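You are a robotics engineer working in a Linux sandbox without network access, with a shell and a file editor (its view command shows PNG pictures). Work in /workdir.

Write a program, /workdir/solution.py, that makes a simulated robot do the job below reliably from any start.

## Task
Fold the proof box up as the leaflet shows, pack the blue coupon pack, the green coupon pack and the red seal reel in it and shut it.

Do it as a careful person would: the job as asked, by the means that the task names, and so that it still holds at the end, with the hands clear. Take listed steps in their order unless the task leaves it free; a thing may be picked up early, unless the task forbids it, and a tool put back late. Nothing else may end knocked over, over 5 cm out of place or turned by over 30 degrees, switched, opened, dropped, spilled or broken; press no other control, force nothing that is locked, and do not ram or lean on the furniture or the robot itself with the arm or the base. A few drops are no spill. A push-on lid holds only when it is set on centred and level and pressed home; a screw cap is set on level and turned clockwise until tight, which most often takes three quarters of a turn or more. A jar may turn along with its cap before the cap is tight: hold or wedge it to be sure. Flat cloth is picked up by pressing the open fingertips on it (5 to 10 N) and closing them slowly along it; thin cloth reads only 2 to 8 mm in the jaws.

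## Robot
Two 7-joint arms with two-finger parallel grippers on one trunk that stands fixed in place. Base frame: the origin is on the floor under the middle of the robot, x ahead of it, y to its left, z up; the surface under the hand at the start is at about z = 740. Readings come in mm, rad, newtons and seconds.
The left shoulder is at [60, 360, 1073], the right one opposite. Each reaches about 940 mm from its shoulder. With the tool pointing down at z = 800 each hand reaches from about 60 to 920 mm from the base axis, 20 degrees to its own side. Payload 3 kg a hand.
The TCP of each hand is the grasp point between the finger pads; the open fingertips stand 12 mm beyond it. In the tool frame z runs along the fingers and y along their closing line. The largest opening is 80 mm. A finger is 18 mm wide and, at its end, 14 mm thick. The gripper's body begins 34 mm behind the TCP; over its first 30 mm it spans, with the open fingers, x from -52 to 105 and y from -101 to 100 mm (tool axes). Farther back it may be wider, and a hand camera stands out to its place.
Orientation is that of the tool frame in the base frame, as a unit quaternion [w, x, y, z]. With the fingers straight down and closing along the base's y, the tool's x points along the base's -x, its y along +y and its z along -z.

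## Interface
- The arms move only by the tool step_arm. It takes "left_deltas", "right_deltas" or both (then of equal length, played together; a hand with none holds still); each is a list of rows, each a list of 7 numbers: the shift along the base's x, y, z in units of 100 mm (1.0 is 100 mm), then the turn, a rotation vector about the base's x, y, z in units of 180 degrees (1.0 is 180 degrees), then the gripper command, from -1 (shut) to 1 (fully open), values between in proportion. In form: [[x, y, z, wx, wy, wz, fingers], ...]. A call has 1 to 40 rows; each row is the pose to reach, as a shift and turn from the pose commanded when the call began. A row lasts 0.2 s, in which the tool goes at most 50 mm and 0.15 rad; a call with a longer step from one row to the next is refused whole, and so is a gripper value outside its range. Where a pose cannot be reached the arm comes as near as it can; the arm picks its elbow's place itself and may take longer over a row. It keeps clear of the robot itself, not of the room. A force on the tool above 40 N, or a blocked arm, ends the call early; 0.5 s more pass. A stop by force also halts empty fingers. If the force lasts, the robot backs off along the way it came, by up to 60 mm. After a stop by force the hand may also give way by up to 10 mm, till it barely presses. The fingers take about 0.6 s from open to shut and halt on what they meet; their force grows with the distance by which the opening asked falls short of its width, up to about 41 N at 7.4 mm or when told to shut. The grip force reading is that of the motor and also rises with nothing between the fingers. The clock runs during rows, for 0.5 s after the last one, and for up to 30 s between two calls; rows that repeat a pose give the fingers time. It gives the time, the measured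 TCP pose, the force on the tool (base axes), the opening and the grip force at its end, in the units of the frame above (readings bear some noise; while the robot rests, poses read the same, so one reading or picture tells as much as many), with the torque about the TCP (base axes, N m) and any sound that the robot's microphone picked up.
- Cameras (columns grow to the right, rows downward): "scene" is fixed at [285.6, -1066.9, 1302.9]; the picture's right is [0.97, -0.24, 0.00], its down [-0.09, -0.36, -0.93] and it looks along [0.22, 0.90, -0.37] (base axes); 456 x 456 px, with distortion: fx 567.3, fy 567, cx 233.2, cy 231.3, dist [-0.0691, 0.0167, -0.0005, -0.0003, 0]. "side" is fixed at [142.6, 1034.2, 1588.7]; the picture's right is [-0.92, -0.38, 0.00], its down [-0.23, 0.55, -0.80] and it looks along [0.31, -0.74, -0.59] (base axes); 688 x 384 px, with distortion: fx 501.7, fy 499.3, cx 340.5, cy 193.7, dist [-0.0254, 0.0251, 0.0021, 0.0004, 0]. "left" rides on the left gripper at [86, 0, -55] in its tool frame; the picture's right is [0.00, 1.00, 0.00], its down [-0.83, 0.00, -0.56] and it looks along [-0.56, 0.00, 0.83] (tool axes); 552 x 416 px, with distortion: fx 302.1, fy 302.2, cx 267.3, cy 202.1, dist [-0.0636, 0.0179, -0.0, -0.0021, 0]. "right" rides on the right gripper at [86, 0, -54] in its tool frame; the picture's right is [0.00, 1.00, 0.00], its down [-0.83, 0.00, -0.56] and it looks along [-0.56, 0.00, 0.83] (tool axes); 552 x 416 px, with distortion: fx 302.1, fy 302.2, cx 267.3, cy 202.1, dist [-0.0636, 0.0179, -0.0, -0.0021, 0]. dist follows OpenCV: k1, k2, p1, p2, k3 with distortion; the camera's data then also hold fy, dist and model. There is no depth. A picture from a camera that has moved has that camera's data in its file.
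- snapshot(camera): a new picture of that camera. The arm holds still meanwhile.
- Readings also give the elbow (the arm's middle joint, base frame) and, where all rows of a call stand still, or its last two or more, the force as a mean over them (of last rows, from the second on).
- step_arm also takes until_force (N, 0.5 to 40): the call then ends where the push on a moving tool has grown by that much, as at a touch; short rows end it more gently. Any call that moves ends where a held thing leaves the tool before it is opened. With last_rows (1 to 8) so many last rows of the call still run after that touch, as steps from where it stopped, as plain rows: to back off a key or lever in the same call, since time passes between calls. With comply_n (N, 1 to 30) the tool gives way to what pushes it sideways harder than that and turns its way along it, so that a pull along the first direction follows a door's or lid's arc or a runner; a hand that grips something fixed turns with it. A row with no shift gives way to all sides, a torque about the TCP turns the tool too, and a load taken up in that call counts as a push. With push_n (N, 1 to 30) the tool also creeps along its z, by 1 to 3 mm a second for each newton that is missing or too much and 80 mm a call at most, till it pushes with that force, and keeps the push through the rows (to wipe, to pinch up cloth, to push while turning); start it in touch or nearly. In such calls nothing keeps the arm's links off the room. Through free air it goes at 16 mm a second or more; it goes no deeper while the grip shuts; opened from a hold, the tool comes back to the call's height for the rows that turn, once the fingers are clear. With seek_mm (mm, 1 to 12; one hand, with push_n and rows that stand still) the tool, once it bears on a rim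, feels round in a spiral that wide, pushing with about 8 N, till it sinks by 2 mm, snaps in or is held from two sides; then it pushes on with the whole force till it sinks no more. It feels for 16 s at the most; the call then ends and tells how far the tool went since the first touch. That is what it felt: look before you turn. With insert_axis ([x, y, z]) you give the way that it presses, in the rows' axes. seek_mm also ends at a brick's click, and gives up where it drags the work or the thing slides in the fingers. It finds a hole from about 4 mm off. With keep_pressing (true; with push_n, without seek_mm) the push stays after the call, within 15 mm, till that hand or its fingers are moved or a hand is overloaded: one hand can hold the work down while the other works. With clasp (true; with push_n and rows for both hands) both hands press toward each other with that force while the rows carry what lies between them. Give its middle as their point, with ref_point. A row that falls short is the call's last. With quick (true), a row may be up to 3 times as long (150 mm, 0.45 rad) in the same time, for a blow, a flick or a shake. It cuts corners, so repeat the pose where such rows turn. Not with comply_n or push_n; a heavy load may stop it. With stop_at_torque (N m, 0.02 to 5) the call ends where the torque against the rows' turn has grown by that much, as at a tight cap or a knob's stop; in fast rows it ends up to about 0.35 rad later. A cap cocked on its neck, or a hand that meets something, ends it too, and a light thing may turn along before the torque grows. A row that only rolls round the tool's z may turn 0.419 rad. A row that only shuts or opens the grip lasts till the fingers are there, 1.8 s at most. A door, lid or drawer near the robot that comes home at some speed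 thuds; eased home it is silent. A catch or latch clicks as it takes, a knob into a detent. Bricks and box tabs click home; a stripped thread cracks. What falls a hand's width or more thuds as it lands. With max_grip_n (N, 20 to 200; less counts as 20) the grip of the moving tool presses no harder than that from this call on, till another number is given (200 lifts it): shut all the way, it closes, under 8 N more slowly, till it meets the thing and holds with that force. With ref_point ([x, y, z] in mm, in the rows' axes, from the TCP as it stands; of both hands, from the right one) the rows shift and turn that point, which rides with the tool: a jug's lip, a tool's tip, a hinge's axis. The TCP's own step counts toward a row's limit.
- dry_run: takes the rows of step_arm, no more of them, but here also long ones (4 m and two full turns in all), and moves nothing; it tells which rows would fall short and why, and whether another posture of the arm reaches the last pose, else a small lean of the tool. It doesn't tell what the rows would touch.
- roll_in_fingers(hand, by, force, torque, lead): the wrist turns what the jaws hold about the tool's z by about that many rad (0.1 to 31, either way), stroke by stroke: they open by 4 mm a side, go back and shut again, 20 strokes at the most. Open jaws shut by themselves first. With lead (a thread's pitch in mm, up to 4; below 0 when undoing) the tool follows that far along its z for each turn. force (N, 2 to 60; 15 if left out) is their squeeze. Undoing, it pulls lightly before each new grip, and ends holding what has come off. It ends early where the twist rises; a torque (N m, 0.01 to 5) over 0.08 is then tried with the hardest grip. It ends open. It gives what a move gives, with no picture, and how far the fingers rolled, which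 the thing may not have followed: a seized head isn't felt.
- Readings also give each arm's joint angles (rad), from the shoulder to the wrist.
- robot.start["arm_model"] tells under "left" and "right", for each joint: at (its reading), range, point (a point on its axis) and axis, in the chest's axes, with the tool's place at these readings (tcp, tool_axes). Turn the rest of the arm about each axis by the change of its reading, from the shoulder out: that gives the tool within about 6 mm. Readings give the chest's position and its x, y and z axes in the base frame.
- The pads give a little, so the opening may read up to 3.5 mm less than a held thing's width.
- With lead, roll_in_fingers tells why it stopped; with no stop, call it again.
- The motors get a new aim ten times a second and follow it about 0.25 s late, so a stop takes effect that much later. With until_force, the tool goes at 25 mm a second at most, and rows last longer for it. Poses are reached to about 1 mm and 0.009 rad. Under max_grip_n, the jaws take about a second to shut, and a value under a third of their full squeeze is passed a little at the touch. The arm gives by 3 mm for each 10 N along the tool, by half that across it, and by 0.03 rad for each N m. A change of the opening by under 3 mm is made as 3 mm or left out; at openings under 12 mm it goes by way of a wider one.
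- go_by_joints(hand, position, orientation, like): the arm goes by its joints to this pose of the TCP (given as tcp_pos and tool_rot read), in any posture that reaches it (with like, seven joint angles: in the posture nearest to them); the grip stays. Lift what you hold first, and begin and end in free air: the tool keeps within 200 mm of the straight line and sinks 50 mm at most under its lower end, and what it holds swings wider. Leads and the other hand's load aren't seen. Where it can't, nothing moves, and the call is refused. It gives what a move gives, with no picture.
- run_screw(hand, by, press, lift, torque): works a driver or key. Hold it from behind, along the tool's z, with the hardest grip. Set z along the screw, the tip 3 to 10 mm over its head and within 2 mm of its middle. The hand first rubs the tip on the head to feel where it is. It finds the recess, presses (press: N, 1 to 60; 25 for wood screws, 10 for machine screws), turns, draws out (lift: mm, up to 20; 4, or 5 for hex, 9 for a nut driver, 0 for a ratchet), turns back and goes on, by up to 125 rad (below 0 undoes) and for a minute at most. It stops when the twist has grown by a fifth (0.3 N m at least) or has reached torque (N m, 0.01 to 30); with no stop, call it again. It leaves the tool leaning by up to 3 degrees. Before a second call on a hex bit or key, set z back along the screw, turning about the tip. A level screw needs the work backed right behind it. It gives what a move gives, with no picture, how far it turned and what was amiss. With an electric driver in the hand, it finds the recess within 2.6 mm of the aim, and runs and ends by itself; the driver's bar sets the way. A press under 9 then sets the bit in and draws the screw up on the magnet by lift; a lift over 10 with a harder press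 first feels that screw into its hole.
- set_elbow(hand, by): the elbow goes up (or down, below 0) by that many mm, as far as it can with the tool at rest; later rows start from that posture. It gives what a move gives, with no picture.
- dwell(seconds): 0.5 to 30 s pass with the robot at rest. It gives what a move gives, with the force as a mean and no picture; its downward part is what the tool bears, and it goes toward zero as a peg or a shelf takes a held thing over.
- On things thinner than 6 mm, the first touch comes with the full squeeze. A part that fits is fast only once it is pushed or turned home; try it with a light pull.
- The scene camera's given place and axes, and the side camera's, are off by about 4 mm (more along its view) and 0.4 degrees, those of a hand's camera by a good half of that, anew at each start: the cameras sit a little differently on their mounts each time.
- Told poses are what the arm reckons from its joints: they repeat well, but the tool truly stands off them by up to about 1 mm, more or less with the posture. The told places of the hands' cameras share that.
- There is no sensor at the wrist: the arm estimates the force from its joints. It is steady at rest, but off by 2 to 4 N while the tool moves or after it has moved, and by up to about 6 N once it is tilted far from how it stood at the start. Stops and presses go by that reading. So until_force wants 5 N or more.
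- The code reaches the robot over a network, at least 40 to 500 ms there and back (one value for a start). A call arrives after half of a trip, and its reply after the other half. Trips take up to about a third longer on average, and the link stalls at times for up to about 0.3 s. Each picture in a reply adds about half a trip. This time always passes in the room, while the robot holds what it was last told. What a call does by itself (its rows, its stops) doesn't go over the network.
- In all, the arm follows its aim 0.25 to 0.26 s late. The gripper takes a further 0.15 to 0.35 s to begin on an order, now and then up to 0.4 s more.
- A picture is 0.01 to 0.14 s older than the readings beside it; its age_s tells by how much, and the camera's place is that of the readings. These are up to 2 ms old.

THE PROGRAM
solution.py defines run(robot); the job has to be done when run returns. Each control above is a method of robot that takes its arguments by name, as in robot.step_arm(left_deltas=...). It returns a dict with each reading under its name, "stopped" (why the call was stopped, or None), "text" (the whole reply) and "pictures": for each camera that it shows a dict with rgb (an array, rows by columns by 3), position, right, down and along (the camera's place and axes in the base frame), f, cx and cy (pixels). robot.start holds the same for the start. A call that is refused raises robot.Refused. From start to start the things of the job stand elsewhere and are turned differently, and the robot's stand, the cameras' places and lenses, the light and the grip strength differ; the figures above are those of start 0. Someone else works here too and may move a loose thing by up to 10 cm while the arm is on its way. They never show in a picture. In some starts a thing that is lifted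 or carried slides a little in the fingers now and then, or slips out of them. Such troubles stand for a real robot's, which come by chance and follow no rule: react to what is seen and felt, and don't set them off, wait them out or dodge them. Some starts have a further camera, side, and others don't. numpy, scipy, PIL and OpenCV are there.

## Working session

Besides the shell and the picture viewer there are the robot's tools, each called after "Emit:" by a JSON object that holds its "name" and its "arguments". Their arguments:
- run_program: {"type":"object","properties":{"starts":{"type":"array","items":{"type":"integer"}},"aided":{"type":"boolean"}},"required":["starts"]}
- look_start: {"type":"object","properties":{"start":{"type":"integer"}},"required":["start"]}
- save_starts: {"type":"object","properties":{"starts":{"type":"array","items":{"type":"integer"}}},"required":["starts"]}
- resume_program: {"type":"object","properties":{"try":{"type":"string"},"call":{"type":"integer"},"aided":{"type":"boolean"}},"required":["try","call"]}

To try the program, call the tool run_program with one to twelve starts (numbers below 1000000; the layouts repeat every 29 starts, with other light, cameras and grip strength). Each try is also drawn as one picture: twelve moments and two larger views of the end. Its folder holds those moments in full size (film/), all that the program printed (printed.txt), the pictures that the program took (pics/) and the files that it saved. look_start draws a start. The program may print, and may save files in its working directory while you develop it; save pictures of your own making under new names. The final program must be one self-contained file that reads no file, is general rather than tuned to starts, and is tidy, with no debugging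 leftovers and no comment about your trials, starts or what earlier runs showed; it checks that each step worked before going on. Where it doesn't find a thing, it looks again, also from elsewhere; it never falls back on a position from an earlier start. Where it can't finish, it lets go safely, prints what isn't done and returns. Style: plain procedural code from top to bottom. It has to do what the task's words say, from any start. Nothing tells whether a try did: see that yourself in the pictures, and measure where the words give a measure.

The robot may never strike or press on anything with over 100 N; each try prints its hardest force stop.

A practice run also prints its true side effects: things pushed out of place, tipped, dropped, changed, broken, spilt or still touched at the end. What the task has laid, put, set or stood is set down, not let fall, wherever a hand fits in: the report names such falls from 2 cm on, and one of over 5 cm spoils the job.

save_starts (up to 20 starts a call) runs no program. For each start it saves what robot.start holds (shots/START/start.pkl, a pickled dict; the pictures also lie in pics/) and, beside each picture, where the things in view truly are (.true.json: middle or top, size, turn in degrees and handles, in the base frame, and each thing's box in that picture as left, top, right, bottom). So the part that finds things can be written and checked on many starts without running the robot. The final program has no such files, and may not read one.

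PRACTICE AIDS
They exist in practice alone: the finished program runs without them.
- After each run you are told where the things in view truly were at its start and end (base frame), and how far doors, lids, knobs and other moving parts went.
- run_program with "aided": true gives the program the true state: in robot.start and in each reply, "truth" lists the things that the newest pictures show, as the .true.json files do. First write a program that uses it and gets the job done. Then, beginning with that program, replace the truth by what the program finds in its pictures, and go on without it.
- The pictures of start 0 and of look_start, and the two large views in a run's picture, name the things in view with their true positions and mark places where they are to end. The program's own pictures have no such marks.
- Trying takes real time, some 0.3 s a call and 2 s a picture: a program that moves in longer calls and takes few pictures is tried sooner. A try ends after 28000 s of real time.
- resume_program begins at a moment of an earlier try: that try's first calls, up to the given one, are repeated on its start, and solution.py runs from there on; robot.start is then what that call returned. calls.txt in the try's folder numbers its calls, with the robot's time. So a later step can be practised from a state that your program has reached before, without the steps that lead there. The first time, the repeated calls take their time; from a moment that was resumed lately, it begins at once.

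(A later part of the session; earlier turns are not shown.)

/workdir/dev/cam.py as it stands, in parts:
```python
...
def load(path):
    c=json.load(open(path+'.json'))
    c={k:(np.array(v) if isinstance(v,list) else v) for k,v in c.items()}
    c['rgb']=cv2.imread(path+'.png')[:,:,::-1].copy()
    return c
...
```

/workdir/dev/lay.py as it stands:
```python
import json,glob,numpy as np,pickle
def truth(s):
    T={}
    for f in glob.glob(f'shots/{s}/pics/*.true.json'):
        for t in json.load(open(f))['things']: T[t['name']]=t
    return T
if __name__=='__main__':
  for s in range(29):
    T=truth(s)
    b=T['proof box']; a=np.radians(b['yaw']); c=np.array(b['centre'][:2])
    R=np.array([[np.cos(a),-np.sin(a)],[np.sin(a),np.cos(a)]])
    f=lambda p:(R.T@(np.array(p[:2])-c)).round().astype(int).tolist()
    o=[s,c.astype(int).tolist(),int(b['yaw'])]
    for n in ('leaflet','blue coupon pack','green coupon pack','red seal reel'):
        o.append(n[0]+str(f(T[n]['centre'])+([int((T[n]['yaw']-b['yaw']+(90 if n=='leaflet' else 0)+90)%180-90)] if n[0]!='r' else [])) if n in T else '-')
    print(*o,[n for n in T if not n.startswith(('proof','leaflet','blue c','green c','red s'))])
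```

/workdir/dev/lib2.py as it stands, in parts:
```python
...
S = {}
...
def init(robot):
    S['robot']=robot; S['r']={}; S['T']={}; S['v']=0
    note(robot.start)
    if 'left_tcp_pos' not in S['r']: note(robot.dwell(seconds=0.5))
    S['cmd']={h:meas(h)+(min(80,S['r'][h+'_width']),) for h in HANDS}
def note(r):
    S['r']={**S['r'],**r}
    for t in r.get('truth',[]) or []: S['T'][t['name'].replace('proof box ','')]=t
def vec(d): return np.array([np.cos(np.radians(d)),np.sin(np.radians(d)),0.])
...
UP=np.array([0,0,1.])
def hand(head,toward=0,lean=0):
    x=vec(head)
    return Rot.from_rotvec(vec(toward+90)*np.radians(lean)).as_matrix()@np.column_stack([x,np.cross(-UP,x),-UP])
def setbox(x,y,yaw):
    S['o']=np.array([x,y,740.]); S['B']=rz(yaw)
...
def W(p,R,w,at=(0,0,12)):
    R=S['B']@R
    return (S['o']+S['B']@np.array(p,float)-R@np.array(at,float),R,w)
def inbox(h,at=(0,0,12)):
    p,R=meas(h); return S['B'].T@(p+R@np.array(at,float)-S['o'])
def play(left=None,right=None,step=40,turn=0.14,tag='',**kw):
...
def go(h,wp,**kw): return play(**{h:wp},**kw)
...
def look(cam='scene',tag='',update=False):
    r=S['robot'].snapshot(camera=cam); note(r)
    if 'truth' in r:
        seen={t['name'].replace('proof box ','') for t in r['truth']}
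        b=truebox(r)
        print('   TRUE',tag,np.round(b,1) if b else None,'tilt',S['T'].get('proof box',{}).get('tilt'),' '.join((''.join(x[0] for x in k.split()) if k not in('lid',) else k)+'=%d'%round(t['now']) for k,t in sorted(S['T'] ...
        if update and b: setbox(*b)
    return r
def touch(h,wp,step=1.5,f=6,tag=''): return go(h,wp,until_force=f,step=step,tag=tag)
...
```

```bash
cd /workdir; cat dev/e2.py; cat runs/031_start22/printed.txt | cut -c1-220
```

```text
def run(robot):
    init(robot); setbox(510,-61,0.75); S['peek']=0
    L,F='left','right'
    play(left=W([0,150,150],hand(220),80),right=W([-150,0,130],hand(180),60))
    hold(L,0,35,270,90,40)
    crack(F,L,(-91.5,0),180,48,180,pre=6,top=55,w=60,side=-1); look(F,update=True)
    go(F,[here(F,UP*80),W([-120,-130,120],hand(180),60),W([150,-130,120],hand(180),60)])
    crack(F,L,(91.5,0),0,48,180,pre=6,top=55,w=60); look(F,update=True)
    go(F,here(F,UP*80)); rise(L)
    hold(L,0,200,270,90,40); S['peek']=1
    push(F,(91.5,45),0,48,180,29); look(F,update=True); rise(F)
    push(F,(-91.5,45),180,48,180,27); look(F,update=True); rise(F); S['peek']=0
    go(F,W([-60,0,130],hand(270),0))
    for sx,sy in ((-1,1),(1,1),(1,-1),(-1,-1)):
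        ear(F,sx,sy,270,top=152 if sy>0 else 143); rise(F)
    look(F,update=True)
    rise(L); go(F,W([0,-230,130],hand(270),0)); go(L,W([0,100,130],hand(180),0)); hold(L,0,30,180,90,8,w=0)
    look(L,update=True)
    crack(F,L,(0,-86.5),270,100,270,pre=5,top=60,curl=4); look(F); rise(F); rise(L)
    go(L,W([0,215,120],hand(220),80)); hold(L,0,215,270,90,40); look(L,update=True); S['peek']=1
    roll(F)
    go(F,[here(F,w=40)]*3); look(F); rise(F); look(F)
crack z 0.7 e 3.7 [3. 4. 3. 4. 2. 8. 4.]
   TRUE  [511.1 -61.2   0.7] tilt 0 
crack z 0.9 e -0.8 [10. 11. 10. 11. 11. 13.  7.]
   TRUE  [508.2 -61.9   0. ] tilt 0 rs=20
[68] push r tip [57.3 42.3 31.2] err [ 4.7 -2.7  2.2] rot 0.6 F [11.7 -2.1  1.5] w 0.0 
   TRUE held [494.8 -61.4  -2.7] tilt 0 rbe=-13 rfe=-12 rs=142
   TRUE  [496.  -61.4  -2.6] tilt 0 rs=83
[90] push r tip [-50.5  45.7  27.1] err [0.7 0.6 0.1] rot 0.1 F [-1.5  2.  -0.6] w 0.0 
   TRUE held [496.1 -61.4  -2.7] tilt 0 rs=83
   TRUE  [496.4 -61.4  -2.6] tilt 0 rs=83
[114] ear r tip [-82.   59.4  32.1] err [0.7 0.2 0.1] rot 0.2 F [1.5 1.  0.1] w 19.8 
[133] ear r tip [82.7 58.6 31.8] err [ 0.  -0.6 -0.2] rot 0.2 F [1.1 1.5 1. ] w 20.6 
[150] ear r tip [ 80.7 -62.2  32.4] err [0.5 0.3 0.4] rot 0.2 F [ 1.4  0.5 -0.9] w 25.9 
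[168] ear r tip [-80.1 -62.5  32.5] err [0.1 0.1 0.5] rot 0.2 F [ 0.5  0.7 -1.1] w 25.6 
   TRUE  [497.3 -61.3  -2.4] tilt 0 rbe=89
   TRUE  [497.8 -61.7  -2.6] tilt 0 rbe=89 rfe=81 rs=84
crack z 1.0 e 4.3 [7. 7. 6. 5. 7. 8. 3.]
   TRUE  [499.2 -61.2  -2.5] tilt 0 fw=10 rbe=89 rfe=81 rs=84 wt=13
   TRUE  [499.  -61.4  -2.5] tilt 0 fw=10 rbe=89 rfe=81 wt=13
[231] up r tip [   0.1 -103.    88.5] err [ 0.2 -0.9  1.5] rot 0.3 F [ 0.4 -2.4  1.2] w 0.0 
   TRUE up [499.  -61.4  -2.5] tilt 0 fw=68 iw=11 rbe=89 rfe=85 wt=33
[234] over r tip [  0.  -54.3  58.2] err [ 0.  -1.9  2.4] rot 0.1 F [ 0.1 -5.4  9.5] w 0.0 
   TRUE over [499.  -61.3  -2.5] tilt 0 fw=94 iw=16 rfe=116 rs=82 wt=62
[240] down r tip [  0.3 -78.1  22.7] err [0.3 4.8 8.7] rot 1.1 F [-2.2 -3.9  3. ] w 18.1 TOUCH
   TRUE down [499.1 -61.1  -2.5] tilt 0 fw=90 iw=73 rfe=90 rs=89 wt=88
[243] down r tip [  0.8 -77.9  22.1] err [0.8 5.4 8.1] rot 0.8 F [ 0.8 -0.3  0.6] w 18.4 TOUCH
   TRUE down [499.4 -60.7  -2.4] tilt 0 fw=90 iw=80 rfe=91 rs=89 wt=83
[246] down r tip [  0.9 -80.2  21.1] err [0.9 2.8 7.1] rot 0.4 F [-0.5 -2.8  1.8] w 12.8 TOUCH
   TRUE down [499.6 -60.3  -2.4] tilt 0 fw=90 iw=102 rfe=91 rs=88 wt=70
[249] down r tip [  0.9 -78.7  20.6] err [0.8 4.5 6.6] rot 0.6 F [ 0.3 -2.3  1.8] w 15.4 TOUCH
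   TRUE down [499.6 -60.3  -2.4] tilt 0 fw=91 iw=94 rfe=92 rs=88 wt=74
[252] down r tip [  0.1 -78.5  20. ] err [0.1 4.6 6. ] rot 0.2 F [-1.8 -4.9  2.5] w 15.1 TOUCH
   TRUE down [499.9 -59.8  -2.4] tilt 0 fw=90 iw=96 rfe=91 rs=88 wt=73
[256] down r tip [  0.4 -79.7  18.1] err [0.4 3.4 4.1] rot 0.3 F [ 1.  -6.4  2.7] w 12.3 TOUCH
   TRUE down [499.9 -59.3  -2.5] tilt 0 fw=91 iw=105 rfe=91 rs=88 wt=69
[258] down r tip [  0.1 -78.3  17.6] err [0.2 4.8 3.6] rot 0.3 F [-1.7 -4.7  3.2] w 14.8 TOUCH
   TRUE down [500.4 -59.3  -2.4] tilt 0 fw=90 iw=98 rfe=91 rs=88 wt=72
[261] down r tip [  0.2 -79.5  18.1] err [0.1 3.6 4.1] rot 0.5 F [-1.5  1.  11.8] w 11.8 
   TRUE down [500.4 -58.8  -2.4] tilt 0 fw=90 iw=106 rfe=91 rs=88 wt=69
[263] pinch r tip [  0.5 -81.   17.6] err [0.4 2.1 3.6] rot 0.5 F [-2.7 -1.9 14.2] w 8.8 
   TRUE pinch [500.4 -59.3  -2.4] tilt 0 fw=90 iw=110 rfe=90 rs=88 wt=70
   TRUE  [500.4 -59.3  -2.4] tilt 0 fw=88 iw=87 rfe=89 rs=88 wt=68
   TRUE  [500.4 -59.4  -2.4] tilt 0 fw=51 iw=63 lbe=1 rbe=88 rfe=83 wt=50
```

```bash
cd /workdir; ls shots/22/pics; python3 -c "
import json
d=json.load(open('shots/22/pics/000_scene.true.json'))
d=d if isinstance(d,list) else d.get('things',d)
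for t in d:
    print({k:v for k,v in t.items() if k not in ('box',)})
" | cut -c1-420; python3 dev/lay.py | cut -c1-200
```

```text
000_left.json
000_left.png
000_left.true.json
000_right.json
000_right.png
000_right.true.json
000_scene.json
000_scene.png
000_scene.true.json
000_side.json
000_side.png
000_side.true.json
{'name': 'proof box', 'centre': [510.0, -61.0, 741.0], 'size': [183.0, 173.0, 3.0], 'yaw': 1.0, 'tilt': 0, 'foot_top_z': [740.0, 743.0]}
{'name': 'blue coupon pack', 'centre': [430.0, 335.0, 750.0], 'size': [95.0, 48.0, 21.0], 'yaw': 130.0, 'tilt': 0, 'foot_top_z': [740.0, 761.0]}
{'name': 'proof box inside', 'top': [510.0, -59.0, 743.0], 'size': [156.0, 136.0], 'yaw': 1.0}
{'name': 'green coupon pack', 'centre': [722.0, 280.0, 750.0], 'size': [95.0, 48.0, 21.0], 'yaw': 160.0, 'tilt': 0, 'foot_top_z': [740.0, 761.0]}
{'name': 'red seal reel', 'centre': [462.0, -420.0, 751.0], 'size': [52.0, 52.0, 22.0], 'yaw': 150.0, 'tilt': 0, 'foot_top_z': [740.0, 762.0]}
{'name': 'leaflet', 'centre': [796.0, -174.0, 873.0], 'size': [420.0, 193.0, 265.0], 'yaw': -97.0, 'tilt': 0, 'foot_top_z': [740.0, 1005.0]}
{'name': 'proof box right front ear', 'centre': [627.0, -172.0, 741.0], 'handles': [[623.0, -195.0, 741.0]], 'moves': 'turns', 'axis': [-1.0, -0.01, 0.0], 'pivot': [627.0, -143.0, 741.0], 'now': -0.0, 'shut_open': [90.0, 0.0]}
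{'name': 'proof box inner wall', 'centre': [512.0, -226.0, 741.0], 'handles': [[512.0, -242.0, 741.0]], 'moves': 'turns', 'axis': [-1.0, -0.01, 0.0], 'pivot': [512.0, -202.0, 741.0], 'now': 0.0, 'shut_open': [90.0, 0.0]}
{'name': 'proof box wall top', 'centre': [512.0, -199.0, 741.0], 'moves': 'turns', 'axis': [-1.0, -0.01, 0.0], 'pivot': [512.0, -195.0, 741.0], 'now': -0.0, 'shut_open': [90.0, 0.0]}
{'name': 'proof box front wall', 'centre': [511.0, -172.0, 741.0], 'moves': 'turns', 'axis': [-1.0, -0.01, 0.0], 'pivot': [511.0, -147.0, 741.0], 'now': -0.0, 'shut_open': [90.0, 0.0]}
{'name': 'proof box lid flap', 'centre': [506.0, 256.0, 741.0], 'handles': [[506.0, 269.0, 741.0]], 'moves': 'turns', 'axis': [1.0, 0.01, 0.0], 'pivot': [507.0, 237.0, 741.0], 'now': 0.0, 'shut_open': [90.0, 0.0]}
{'name': 'proof box lid', 'centre': [507.0, 155.0, 741.0], 'moves': 'turns', 'axis': [1.0, 0.01, 0.0], 'pivot': [508.0, 74.0, 741.0], 'now': 0.0, 'shut_open': [90.0, 0.0]}
{'name': 'proof box right side', 'centre': [626.0, -60.0, 741.0], 'moves': 'turns', 'axis': [0.01, -1.0, 0.0], 'pivot': [602.0, -60.0, 741.0], 'now': 0.0, 'shut_open': [90.0, 0.0]}
{'name': 'proof box left lid wing', 'centre': [402.0, 157.0, 741.0], 'handles': [[388.0, 168.0, 741.0]], 'moves': 'turns', 'axis': [-0.01, 1.0, 0.0], 'pivot': [420.0, 154.0, 741.0], 'now': 0.0, 'shut_open': [90.0, 0.0]}
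{'name': 'proof box left front ear', 'centre': [396.0, -175.0, 741.0], 'handles': [[406.0, -197.0, 741.0]], 'moves': 'turns', 'axis': [-1.0, -0.01, 0.0], 'pivot': [395.0, -145.0, 741.0], 'now': -0.0, 'shut_open': [90.0, 0.0]}
{'name': 'proof box right lid wing', 'centre': [613.0, 160.0, 741.0], 'handles': [[626.0, 171.0, 741.0]], 'moves': 'turns', 'axis': [0.01, -1.0, 0.0], 'pivot': [594.0, 156.0, 741.0], 'now': 0.0, 'shut_open': [90.0, 0.0]}
0 [574, 46] -25 - b[-239, 256, 82] g[-7, 377, -20] r[89, -290] []
1 [389, 32] 3 l[368, 4, -12] b[-44, 440, 43] g[259, 284, 6] r[164, -367] []
2 [470, -186] -17 - b[-150, 429, -86] g[-158, 578, -20] r[192, -225] []
3 [687, -70] 11 - b[1, 556, -84] g[184, 413, 57] r[-144, -229] []
4 [588, -153] 26 - b[128, 364, -48] g[407, 263, -69] r[-207, -347] []
5 [540, -49] -14 - b[-152, 345, -40] g[-21, 422, 79] r[127, -279] []
6 [540, 8] 28 - b[128, 353, 45] g[324, 149, 87] r[-48, -356] []
7 [498, -153] 30 l[335, -144, -24] b[199, 422, -63] g[393, 257, 87] r[-102, -264] []
8 [451, -193] -6 - b[149, 386, -5] g[4, 515, 54] r[-104, -238] []
9 [449, -12] -20 - b[191, 442, 32] g[-67, 368, 12] r[161, -204] []
10 [547, 122] -171 - b[48, -289, 67] g[-97, -259, -29] r[83, 426] []
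11 [628, -116] 0 - b[-134, 430, -9] g[-4, 538, -74] r[-102, -243] []
12 [548, -133] 24 - b[177, 426, -14] g[398, 252, 16] r[-145, -358] []
13 [529, 58] -32 l[349, 67, 29] b[-205, 280, 72] g[-42, 429, 72] r[166, -220] []
14 [497, -33] -29 - b[-223, 368, -31] g[-85, 461, 58] r[98, -244] []
15 [541, -58] 2 - b[-19, 388, -39] g[203, 349, 70] r[-80, -260] []
16 [607, -224] -13 l[239, 188, 8] b[-30, 488, 67] g[-229, 444, 75] r[-152, -228] []
17 [546, -36] 39 - b[212, 369, 81] g[435, 291, 9] r[-112, -224] []
18 [629, -157] -7 - b[-17, 488, -89] g[87, 463, 59] r[158, -187] []
19 [505, -220] -15 l[273, 261, 12] b[-175, 421, 56] g[-24, 467, -74] r[202, -248] []
20 [483, -173] 23 - b[229, 373, 32] g[90, 397, 53] r[-189, -169] []
21 [426, -175] -9 - b[-93, 424, 85] g[111, 483, -46] r[163, -220] []
22 [510, -61] 1 l[284, -118, -8] b[-73, 397, -51] g[218, 337, -21] r[-54, -358] []
23 [379, -131] -10 l[252, 314, 17] b[-122, 453, 58] g[-155, 590, 76] r[146, -190] []
24 [457, -14] 3 - b[6, 477, 35] g[152, 463, 72] r[-1, -280] []
25 [434, -100] -10 l[316, 170, 17] b[-159, 508, 0] g[84, 472, 11] r[174, -279] []
26 [654, -23] 2 - b[7, 413, 61] g[115, 387, -59] r[-68, -321] []
27 [614, -26] 50 - b[347, 132, -6] g[315, 388, -58] r[-262, -199] []
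28 [550, -106] 20 l[232, -169, -7] b[36, 394, 10] g[76, 494, -29] r[-159, -234] []
```

View /workdir/dev/b.png

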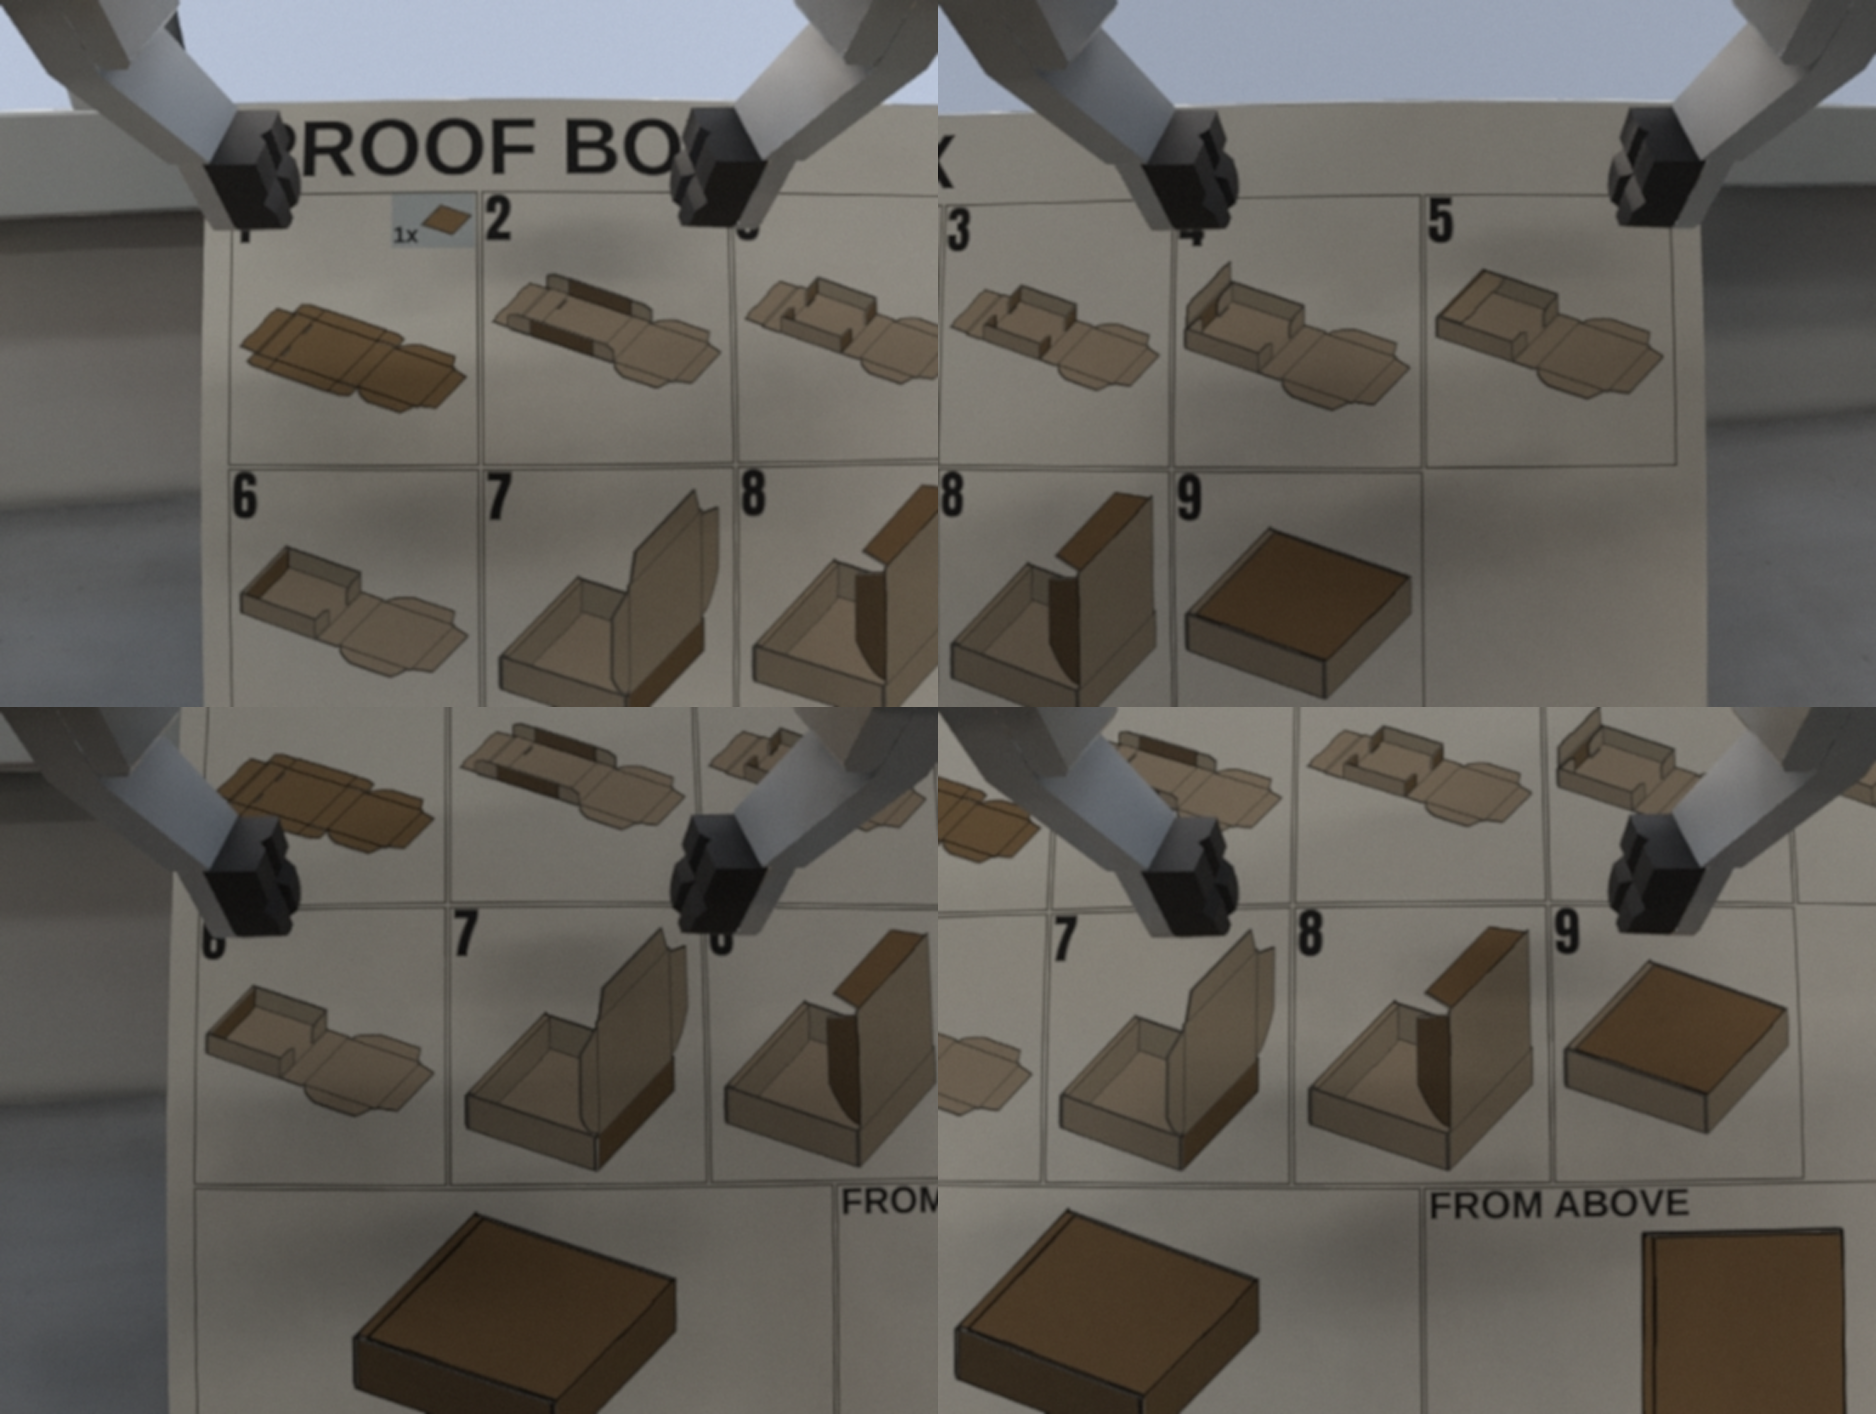

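View /workdir/dev/c.png

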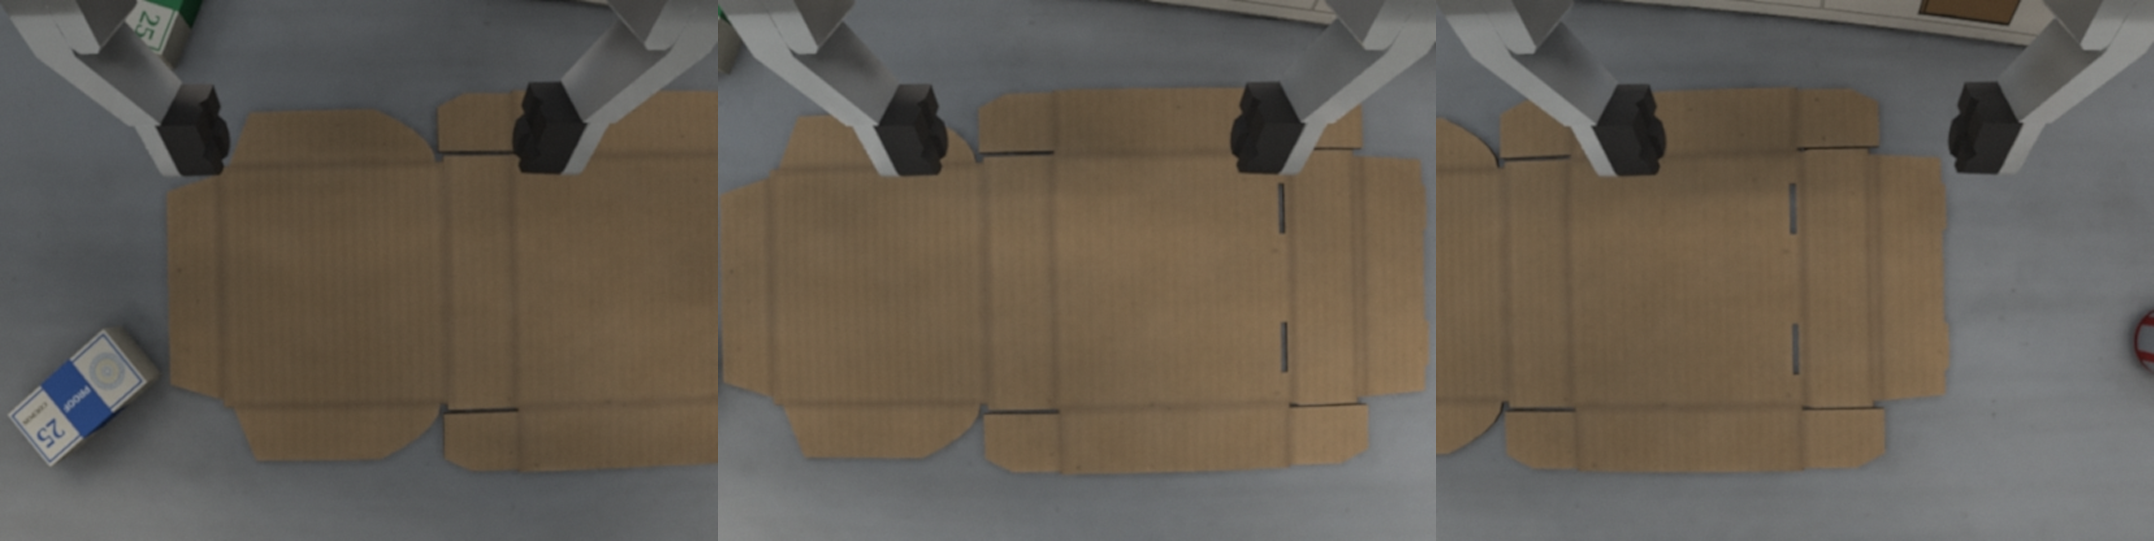

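```bash
cd /workdir
cat > dev/lib3.py <<'E'
def lever(Lp,a0,a1,U,pmax,over):
    """(roll, opening) for the outer finger as the panel goes from a0 to a1; U = pinning finger's back edge from the crease"""
    def corner(a,r):
        c,s=np.cos(np.radians(a)),np.sin(np.radians(a)); return np.array([U+r*c+1.5*s,r*s-1.5*c-1.5])
    hc=max(0,corner(a0,Lp)[1]); out=[]
    for a in np.linspace(a0,a1,int((a1-a0)/5)+2):
        c=corner(a,Lp); p=np.degrees(np.arctan2(c[1],c[0])-np.arcsin(min(1,hc/np.hypot(*c))))
        p=min(pmax,max(p,out[-1][0]) if out else p)
        if a>90+p:
            c=corner(a,Lp-9); p=min(p,np.degrees(np.arctan2(c[1],c[0])))
            q=corner(a,0); t=corner(a,1)-q; e=np.array([np.cos(np.radians(p)),np.sin(np.radians(p))])
            s=np.linalg.solve(np.column_stack([e,-t]),q)[0]
        else: s=c@[np.cos(np.radians(p)),np.sin(np.radians(p))]
        out.append((p,s-14-over*np.clip((120-a)/40,0,1),a))
    return out
def fold(h,H,out,Lp,a0,a1,head,pmax=34,depth=8,gap=6,z0=100,wait=3,over=4,sink=0.7):
    n=vec(out); H=np.array([*H,0.]); U=94-gap-Lp*np.cos(np.radians(a0))-1.5*np.sin(np.radians(a0))
    sg=np.sign(hand(head)[:,1]@-n)
    def P(p,w,z): return W(H-n*U+UP*z,hand(head,out+180,p),w,(0,sg*(w/2+14),12))
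    zs=Lp*np.sin(np.radians(a0))+10
    go(h,[P(0,80,z0),P(0,80,zs+5)]); go(h,P(0,80,8),step=6)
    touch(h,P(0,80,-3)); z=inbox(h,(0,sg*47,12))[2]-depth
    go(h,[P(-sink*k,80,z+depth*(1-k)) for k in (.3,.6,.85,1,1)],tag='pressed')
    way=lever(Lp,a0,a1,U,pmax,over)
    go(h,[P(-sink,way[0][1],z)]*5,max_grip_n=20,tag='squeezed'); print('   grip',S['r'][h+'_grip_force'],'z',round(z+depth,1),'torque',S['r'][h+'_ft_torque'])
    k=S.get('chunk',99)
    for i in range(1,len(way),k):
        go(h,[P(p,w,z) for p,w,a in way[i:i+k]],tag='a%d p%d w%d'%tuple(np.array(way[i:i+k][-1])[[2,0,1]]))
        if S.get('peek'): look(h,'held')
    if wait: note(S['robot'].dwell(seconds=wait))
    p,w,a=way[-1]
    go(h,[P(p,w,z+depth+1)]+[P(p,80,z+depth+1)]*4+[P(p/2,80,30),P(0,80,70)],max_grip_n=200)
E
cat > dev/e3.py <<'E'
def run(robot):
    init(robot); setbox(510,-61,0.75); S['peek']=1; S['chunk']=4
    L,F='left','right'
    play(left=W([0,350,200],hand(200),80),right=W([-100,0,130],hand(270),80))
    fold(F,(-91.5,0),180,48,0,60,270); look(F,update=True)
    a=S['T']['left side']['now']
    fold(F,(-91.5,0),180,48,a,135,270,pmax=28,sink=0); look(F,update=True)
E
cat dev/lib2.py dev/lib3.py dev/e3.py > solution.py; python3 -c "
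exec(open('solution.py').read())
print(np.array(lever(48,0,60,40,34,4)).T); print(np.array(lever(48,28,135,45,28,4)).T)"
```

```text
[[-2.   0.6  3.1  5.6  8.1 10.6 13.2 15.7 18.2 20.8 23.3 25.9 28.5 31.1]
 [70.1 70.  69.7 69.4 68.9 68.2 67.4 66.5 65.5 64.3 63.  61.5 59.9 58.2]
 [ 0.   4.6  9.2 13.8 18.5 23.1 27.7 32.3 36.9 41.5 46.2 50.8 55.4 60. ]]
[[  0.    2.4   4.7   7.    9.3  11.6  13.8  16.   18.1  20.2  22.3  24.2
   26.2  28.   28.   28.   28.   28.   28.   28.   28.   28.   28. ]
 [ 70.1  69.   67.8  66.4  64.8  63.1  61.3  59.2  57.1  54.7  52.3  49.8
   47.5  45.1  41.9  38.6  35.2  31.7  28.1  25.6  23.7  21.7  19.7]
 [ 28.   32.9  37.7  42.6  47.5  52.3  57.2  62.   66.9  71.8  76.6  81.5
   86.4  91.2  96.1 101.  105.8 110.7 115.5 120.4 125.3 130.1 135. ]]
```

Emit:
{"name": "run_program", "arguments": {"starts": [22], "aided": true}}

```text
start 22: the program ran to its end; ended at 48 s after 39 calls; force stops 0; side effects: none; picture: runs/032_start22/film.png
truly, at the start (base frame, mm): proof box middle [510.0, -61.0, 741.0], turned 1.0 degrees; blue coupon pack middle [430.0, 335.0, 750.0], turned 130.0 degrees; proof box inside top [510.0, -59.0, 743.0], turned 1.0 degrees; green coupon pack middle [722.0, 280.0, 750.0], turned 160.0 degrees; red seal reel middle [462.0, -420.0, 751.0], turned 150.0 degrees; leaflet middle [796.0, -174.0, 873.0], turned -97.0 degrees; proof box right front ear middle [627.0, -172.0, 741.0], turned to -0.0 degrees (shut 90.0, open 0.0); proof box inner wall middle [512.0, -226.0, 741.0], turned to 0.0 degrees (shut 90.0, open 0.0); proof box wall top middle [512.0, -199.0, 741.0], turned to -0.0 degrees (shut 90.0, open 0.0); proof box front wall middle [511.0, -172.0, 741.0], turned to -0.0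 degrees (shut 90.0, open 0.0); proof box lid flap middle [506.0, 256.0, 741.0], turned to 0.0 degrees (shut 90.0, open 0.0); proof box lid middle [507.0, 155.0, 741.0], turned to 0.0 degrees (shut 90.0, open 0.0); proof box right side middle [626.0, -60.0, 741.0], turned to 0.0 degrees (shut 90.0, open 0.0); proof box left lid wing middle [402.0, 157.0, 741.0], turned to 0.0 degrees (shut 90.0, open 0.0); proof box left front ear middle [396.0, -175.0, 741.0], turned to -0.0 degrees (shut 90.0, open 0.0); proof box right lid wing middle [613.0, 160.0, 741.0], turned to 0.0 degrees (shut 90.0, open 0.0)
truly, at the end (base frame, mm): proof box middle [518.0, -58.0, 741.0], turned 0.0 degrees; blue coupon pack middle [430.0, 335.0, 750.0], turned 130.0 degrees; proof box inside top [518.0, -57.0, 743.0], turned 0.0 degrees; green coupon pack middle [722.0, 280.0, 750.0], turned 160.0 degrees; red seal reel middle [462.0, -420.0, 751.0], turned 150.0 degrees; proof box left side middle [403.0, -58.0, 747.0], turned to 12.3 degrees (shut 90.0, open 0.0); proof box left front ear middle [403.0, -171.0, 747.0], turned to 0.0 degrees (shut 90.0, open 0.0); proof box left back ear middle [403.0, 52.0, 747.0], turned to 0.2 degrees (shut 90.0, open 0.0); proof box front wall middle [518.0, -169.0, 742.0], turned to 0.1 degrees (shut 90.0, open 0.0); proof box back wall middle [518.0, 52.0, 742.0], turned to 0.0 degrees (shut 90.0, open 0.0); proof box wall top middle [518.0, -197.0, 742.0], turned to -0.0 degrees (shut 90.0, open 0.0); proof box lid flap middle [518.0, 259.0, 741.0], turned to -0.0 degrees (shut 90.0, open 0.0); proof box inner wall middle [518.0, -223.0, 742.0], turned to -0.0 degrees (shut 90.0, open 0.0); proof box left lid wing middle [412.0, 161.0, 742.0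], turned to 0.1 degrees (shut 90.0, open 0.0); proof box right side middle [634.0, -58.0, 742.0], turned to 0.2 degrees (shut 90.0, open 0.0); proof box lid middle [518.0, 158.0, 742.0], turned to -0.0 degrees (shut 90.0, open 0.0)
truly, parts that move: proof box right front ear turns from 90 (shut) to 0 (open) degrees: -0 at the start, -0 to 0.2 on the way, 0.2 at the end; proof box inner wall turns from 90 (shut) to 0 (open) degrees: 0 at the start, 0 to 0 on the way, -0 at the end; proof box wall top turns from 90 (shut) to 0 (open) degrees: -0 at the start, -0 to -0 on the way, -0 at the end; proof box front wall turns from 90 (shut) to 0 (open) degrees: -0 at the start, -0 to 0.2 on the way, 0.1 at the end; proof box lid flap turns from 90 (shut) to 0 (open) degrees: 0 at the start, 0 to 0 on the way, -0 at the end; proof box lid turns from 90 (shut) to 0 (open) degrees: 0 at the start, -0.1 to 0 on the way, -0 at the end; proof box right side turns from 90 (shut) to 0 (open) degrees: 0 at the start, 0 to 0.2 on the way, 0.2 at the end; proof box left lid wing turns from 90 (shut) to 0 (open) degrees: 0 at the start, 0 to 0.1 on the way, 0.1 at the end
[9] pressed r tip [-104.7    0.1    1.8] err [0.6 0.1 7.2] rot 1.0 F [-3.  -3.9 14.6] w 79.6 
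[10] squeezed r tip [-101.3    0.8    1.9] err [-1.   0.8  7.2] rot 1.0 F [-7.  -0.6 17.9] w 72.6 
   grip 13.0 z 3.3 torque [-0.21, -0.6, 0.09]
[12] a18 p8 w68 r tip [-99.5   1.5   7.7] err [-0.4  1.5  5.6] rot 1.7 F [-5.8  0.7 13.8] w 71.5 
   TRUE held [512.6 -59.7   0.7] tilt 0 ls=13
[14] a36 p18 w65 r tip [-95.5   1.3  15.3] err [0.1 1.3 5.5] rot 1.0 F [-5.1 -1.  17.9] w 66.3 
   TRUE held [512.2 -59.7   0.6] tilt 0 ls=2
[16] a55 p28 w59 r tip [-90.4   1.2  21.9] err [-0.4  1.2  5.7] rot 0.9 F [-1.4  0.1 15.8] w 58.0 
   TRUE held [510.8 -59.8   0.6] tilt 0 ls=2
[16] a60 p31 w58 r tip [-89.1   1.6  22.8] err [-0.8  1.6  5.4] rot 0.8 F [-4.5  1.8 17.3] w 57.6 
   TRUE held [510.8 -59.8   0.6] tilt 0 ls=2
   TRUE  [511.2 -60.3   0.6] tilt 0 ls=2
[29] pressed r tip [-104.9    1.3    2.2] err [0.4 1.2 6.8] rot 1.3 F [-4.  -2.5 16.2] w 79.6 
[30] squeezed r tip [-99.8   2.2   2.2] err [0.4 2.2 6.8] rot 1.5 F [-4.5 -0.1 16.7] w 71.5 
   grip 8.0 z 3.4 torque [-0.28, -0.56, 0.14]
[32] a21 p9 w68 r tip [-97.8   2.    9. ] err [0.9 1.9 5.3] rot 1.6 F [-3.2 -1.5 11.9] w 70.3 
   TRUE held [515.6 -57.9   0.5] tilt 0 ls=17
[34] a41 p20 w64 r tip [-94.3   2.4  17.4] err [0.1 2.5 5.7] rot 1.5 F [-5.6  1.2 15.8] w 65.2 
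   TRUE held [516.9 -57.7   0.6] tilt 0 ls=35
[35] a61 p28 w57 r tip [-89.9   2.3  21. ] err [-0.7  2.3  5.6] rot 0.9 F [-5.4 -1.  20.2] w 59.2 
   TRUE held [516.8 -57.8   0.6] tilt 0 ls=12
[37] a80 p28 w46 r tip [-84.3   2.8  19.3] err [0.1 2.8 6.4] rot 0.7 F [-3.4 -0.3 17.5] w 48.6 
   TRUE held [517.8 -57.6   0.5] tilt 0 ls=12
[38] a100 p28 w34 r tip [-80.8   2.6  15.6] err [-1.7  2.5  5.5] rot 0.6 F [-6.5 -0.7 18.6] w 33.0 
   TRUE held [515.4 -57.6   0.3] tilt 0 ls=12
[40] a120 p28 w21 r tip [-74.2   2.6  12.9] err [-1.   2.6  5.9] rot 0.4 F [-6.  -0.5 19.8] w 22.1 
   TRUE held [517.4 -57.9   0.1] tilt 0 ls=12
[41] a135 p28 w16 r tip [-72.2   2.4  11.8] err [-1.3  2.4  6.1] rot 0.4 F [-5.6 -0.6 18.4] w 16.3 
   TRUE held [517.2 -57.9   0. ] tilt 0 ls=12
   TRUE  [518.2 -58.3   0. ] tilt 0 ls=12
```

```bash
cd /workdir; python3 - <<'E'
s=open('dev/lib3.py').read()
s=s.replace("for a in np.linspace(a0,a1,int((a1-a0)/5)+2):","for a in np.linspace(a0,a1,int((a1-a0)/S.get('da',5))+2):")
s=s.replace("if S.get('peek'): look(h,'held')","print('   grip',S['r'][h+'_grip_force'])\n        if S.get('peek'): look(h,'held')")
open('dev/lib3.py','w').write(s)
E
cat > dev/e3.py <<'E'
def run(robot):
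    init(robot); setbox(510,-61,0.75); S['peek']=1; S['chunk']=6; S['da']=2
    L,F='left','right'
    play(left=W([0,350,200],hand(200),80),right=W([-100,0,130],hand(270),80))
    fold(F,(-91.5,0),180,48,0,60,270,depth=11.5,over=10,sink=0); look(F,update=True)
    a=S['T']['left side']['now']; S['da']=4
    fold(F,(-91.5,0),180,48,a,135,270,pmax=28,sink=-1,depth=11.5,over=8); look(F,update=True)
E
cat dev/lib2.py dev/lib3.py dev/e3.py > solution.py
```

```text
(no output)
```

Emit:
{"name": "run_program", "arguments": {"starts": [22], "aided": true}}

```text
start 22: the program ran to its end; ended at 10 s after 7 calls; force stops 1, the hardest at 40 N; side effects: proof box is still touched; picture: runs/033_start22/film.png
truly, at the start (base frame, mm): proof box middle [510.0, -61.0, 741.0], turned 1.0 degrees; blue coupon pack middle [430.0, 335.0, 750.0], turned 130.0 degrees; proof box inside top [510.0, -59.0, 743.0], turned 1.0 degrees; green coupon pack middle [722.0, 280.0, 750.0], turned 160.0 degrees; red seal reel middle [462.0, -420.0, 751.0], turned 150.0 degrees; leaflet middle [796.0, -174.0, 873.0], turned -97.0 degrees; proof box right front ear middle [627.0, -172.0, 741.0], turned to -0.0 degrees (shut 90.0, open 0.0); proof box inner wall middle [512.0, -226.0, 741.0], turned to 0.0 degrees (shut 90.0, open 0.0); proof box wall top middle [512.0, -199.0, 741.0], turned to -0.0 degrees (shut 90.0, open 0.0); proof box front wall middle [511.0, -172.0, 741.0], turned to -0.0 degrees (shut 90.0, open 0.0); proof box lid flap middle [506.0, 256.0, 741.0], turned to 0.0 degrees (shut 90.0, open 0.0); proof box lid middle [507.0, 155.0, 741.0], turned to 0.0 degrees (shut 90.0, open 0.0); proof box right side middle [626.0, -60.0, 741.0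], turned to 0.0 degrees (shut 90.0, open 0.0); proof box left lid wing middle [402.0, 157.0, 741.0], turned to 0.0 degrees (shut 90.0, open 0.0); proof box left front ear middle [396.0, -175.0, 741.0], turned to -0.0 degrees (shut 90.0, open 0.0); proof box right lid wing middle [613.0, 160.0, 741.0], turned to 0.0 degrees (shut 90.0, open 0.0)
truly, at the end (base frame, mm): proof box middle [512.0, -60.0, 741.0], turned 1.0 degrees; blue coupon pack middle [430.0, 335.0, 750.0], turned 130.0 degrees; proof box inside top [512.0, -58.0, 743.0], turned 1.0 degrees; green coupon pack middle [722.0, 280.0, 750.0], turned 160.0 degrees; red seal reel middle [462.0, -420.0, 751.0], turned 150.0 degrees; proof box left side middle [396.0, -62.0, 742.0], turned to 0.1 degrees (shut 90.0, open 0.0); proof box left back ear middle [395.0, 49.0, 742.0], turned to 0.1 degrees (shut 90.0, open 0.0); proof box left front ear middle [398.0, -174.0, 742.0], turned to 0.0 degrees (shut 90.0, open 0.0); proof box back wall middle [510.0, 51.0, 741.0], turned to 0.0 degrees (shut 90.0, open 0.0); proof box front wall middle [513.0, -171.0, 742.0], turned to 0.0 degrees (shut 90.0, open 0.0); proof box wall top middle [513.0, -198.0, 742.0], turned to -0.0 degrees (shut 90.0, open 0.0); proof box inner wall middle [514.0, -225.0, 742.0], turned to -0.0 degrees (shut 90.0, open 0.0); proof box lid flap middle [507.0, 257.0, 742.0], turned to -0.0 degrees (shut 90.0, open 0.0); proof box right side middle [627.0, -58.0, 742.0], turned to 0.0 degrees (shut 90.0, open 0.0); proof box left lid wing middle [403.0, 158.0, 741.0], turned to 0.0 degrees (shut 90.0, open 0.0); proof box lid middle [509.0, 156.0, 742.0], turned to -0.0 degrees (shut 90.0, open 0.0)
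truly, parts that move: proof box right front ear turns from 90 (shut) to 0 (open) degrees: -0 at the start, -0 to -0 on the way, -0 at the end; proof box inner wall turns from 90 (shut) to 0 (open) degrees: 0 at the start, 0 to 0 on the way, -0 at the end; proof box wall top turns from 90 (shut) to 0 (open) degrees: -0 at the start, -0 to -0 on the way, -0 at the end; proof box front wall turns from 90 (shut) to 0 (open) degrees: -0 at the start, -0 to -0 on the way, 0 at the end; proof box lid flap turns from 90 (shut) to 0 (open) degrees: 0 at the start, 0 to 0 on the way, -0 at the end; proof box lid turns from 90 (shut) to 0 (open) degrees: 0 at the start, 0 to 0 on the way, -0 at the end; proof box right side turns from 90 (shut) to 0 (open) degrees: 0 at the start, 0 to 0 on the way, 0 at the end; proof box left lid wing turns from 90 (shut) to 0 (open) degrees: 0 at the start, 0 to 0 on the way, 0 at the end
[9] pressed r tip [-104.6    0.3    1.8] err [ 0.6  0.3 10. ] rot 1.7 F [-3.6 -5.7 23.2] w 79.6 
[10] squeezed r tip [-100.9    1.3    2.1] err [-3.8  1.3 10.3] rot 1.9 F [-0.1  0.4 -1.6] w 73.6 stopped in row 2 (right hand): the force on the tool passed its limit at 40 N (the reading
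   TRUE  [511.6 -59.9   0.7] tilt 0
```

```bash
cd /workdir; python3 - <<'E'
s=open('dev/lib3.py').read()
s=s.replace("out.append((p,s-14-over*np.clip((120-a)/40,0,1),a))","out.append((p,s-14,a))")
s=s.replace("def P(p,w,z): return W(H-n*U+UP*z,hand(head,out+180,p),w,(0,sg*(w/2+14),12))","def P(p,w,z,less=0): return W(H-n*U+UP*z,hand(head,out+180,p),w-less,(0,sg*(w/2+14),12))")
s=s.replace("""    go(h,[P(-sink*k,80,z+depth*(1-k)) for k in (.3,.6,.85,1,1)],tag='pressed')
    way=lever(Lp,a0,a1,U,pmax,over)
    go(h,[P(-sink,way[0][1],z)]*5,max_grip_n=20,tag='squeezed')""","""    way=lever(Lp,a0,a1,U,pmax,over); w0=way[0][1]+2
    go(h,[P(0,w0,z+depth+0.5)]*4+[P(-sink*k,w0,z+depth*(1-k)) for k in (.2,.4,.6,.75,.9,1,1)],tag='pressed')
    go(h,[P(-sink,w0-1,z,over)]+[P(-sink,w0-2,z,over)]*5,max_grip_n=20,tag='squeezed')""")
s=s.replace("[P(p,w,z) for p,w,a in way[i:i+k]]","[P(p,w,z,over*np.clip((120-a)/40,0,1)) for p,w,a in way[i:i+k]]")
open('dev/lib3.py','w').write(s)
E
sed -i 's/depth=11.5/depth=10.5/g' dev/e3.py
cat dev/lib2.py dev/lib3.py dev/e3.py > solution.py
```

```text
(no output)
```

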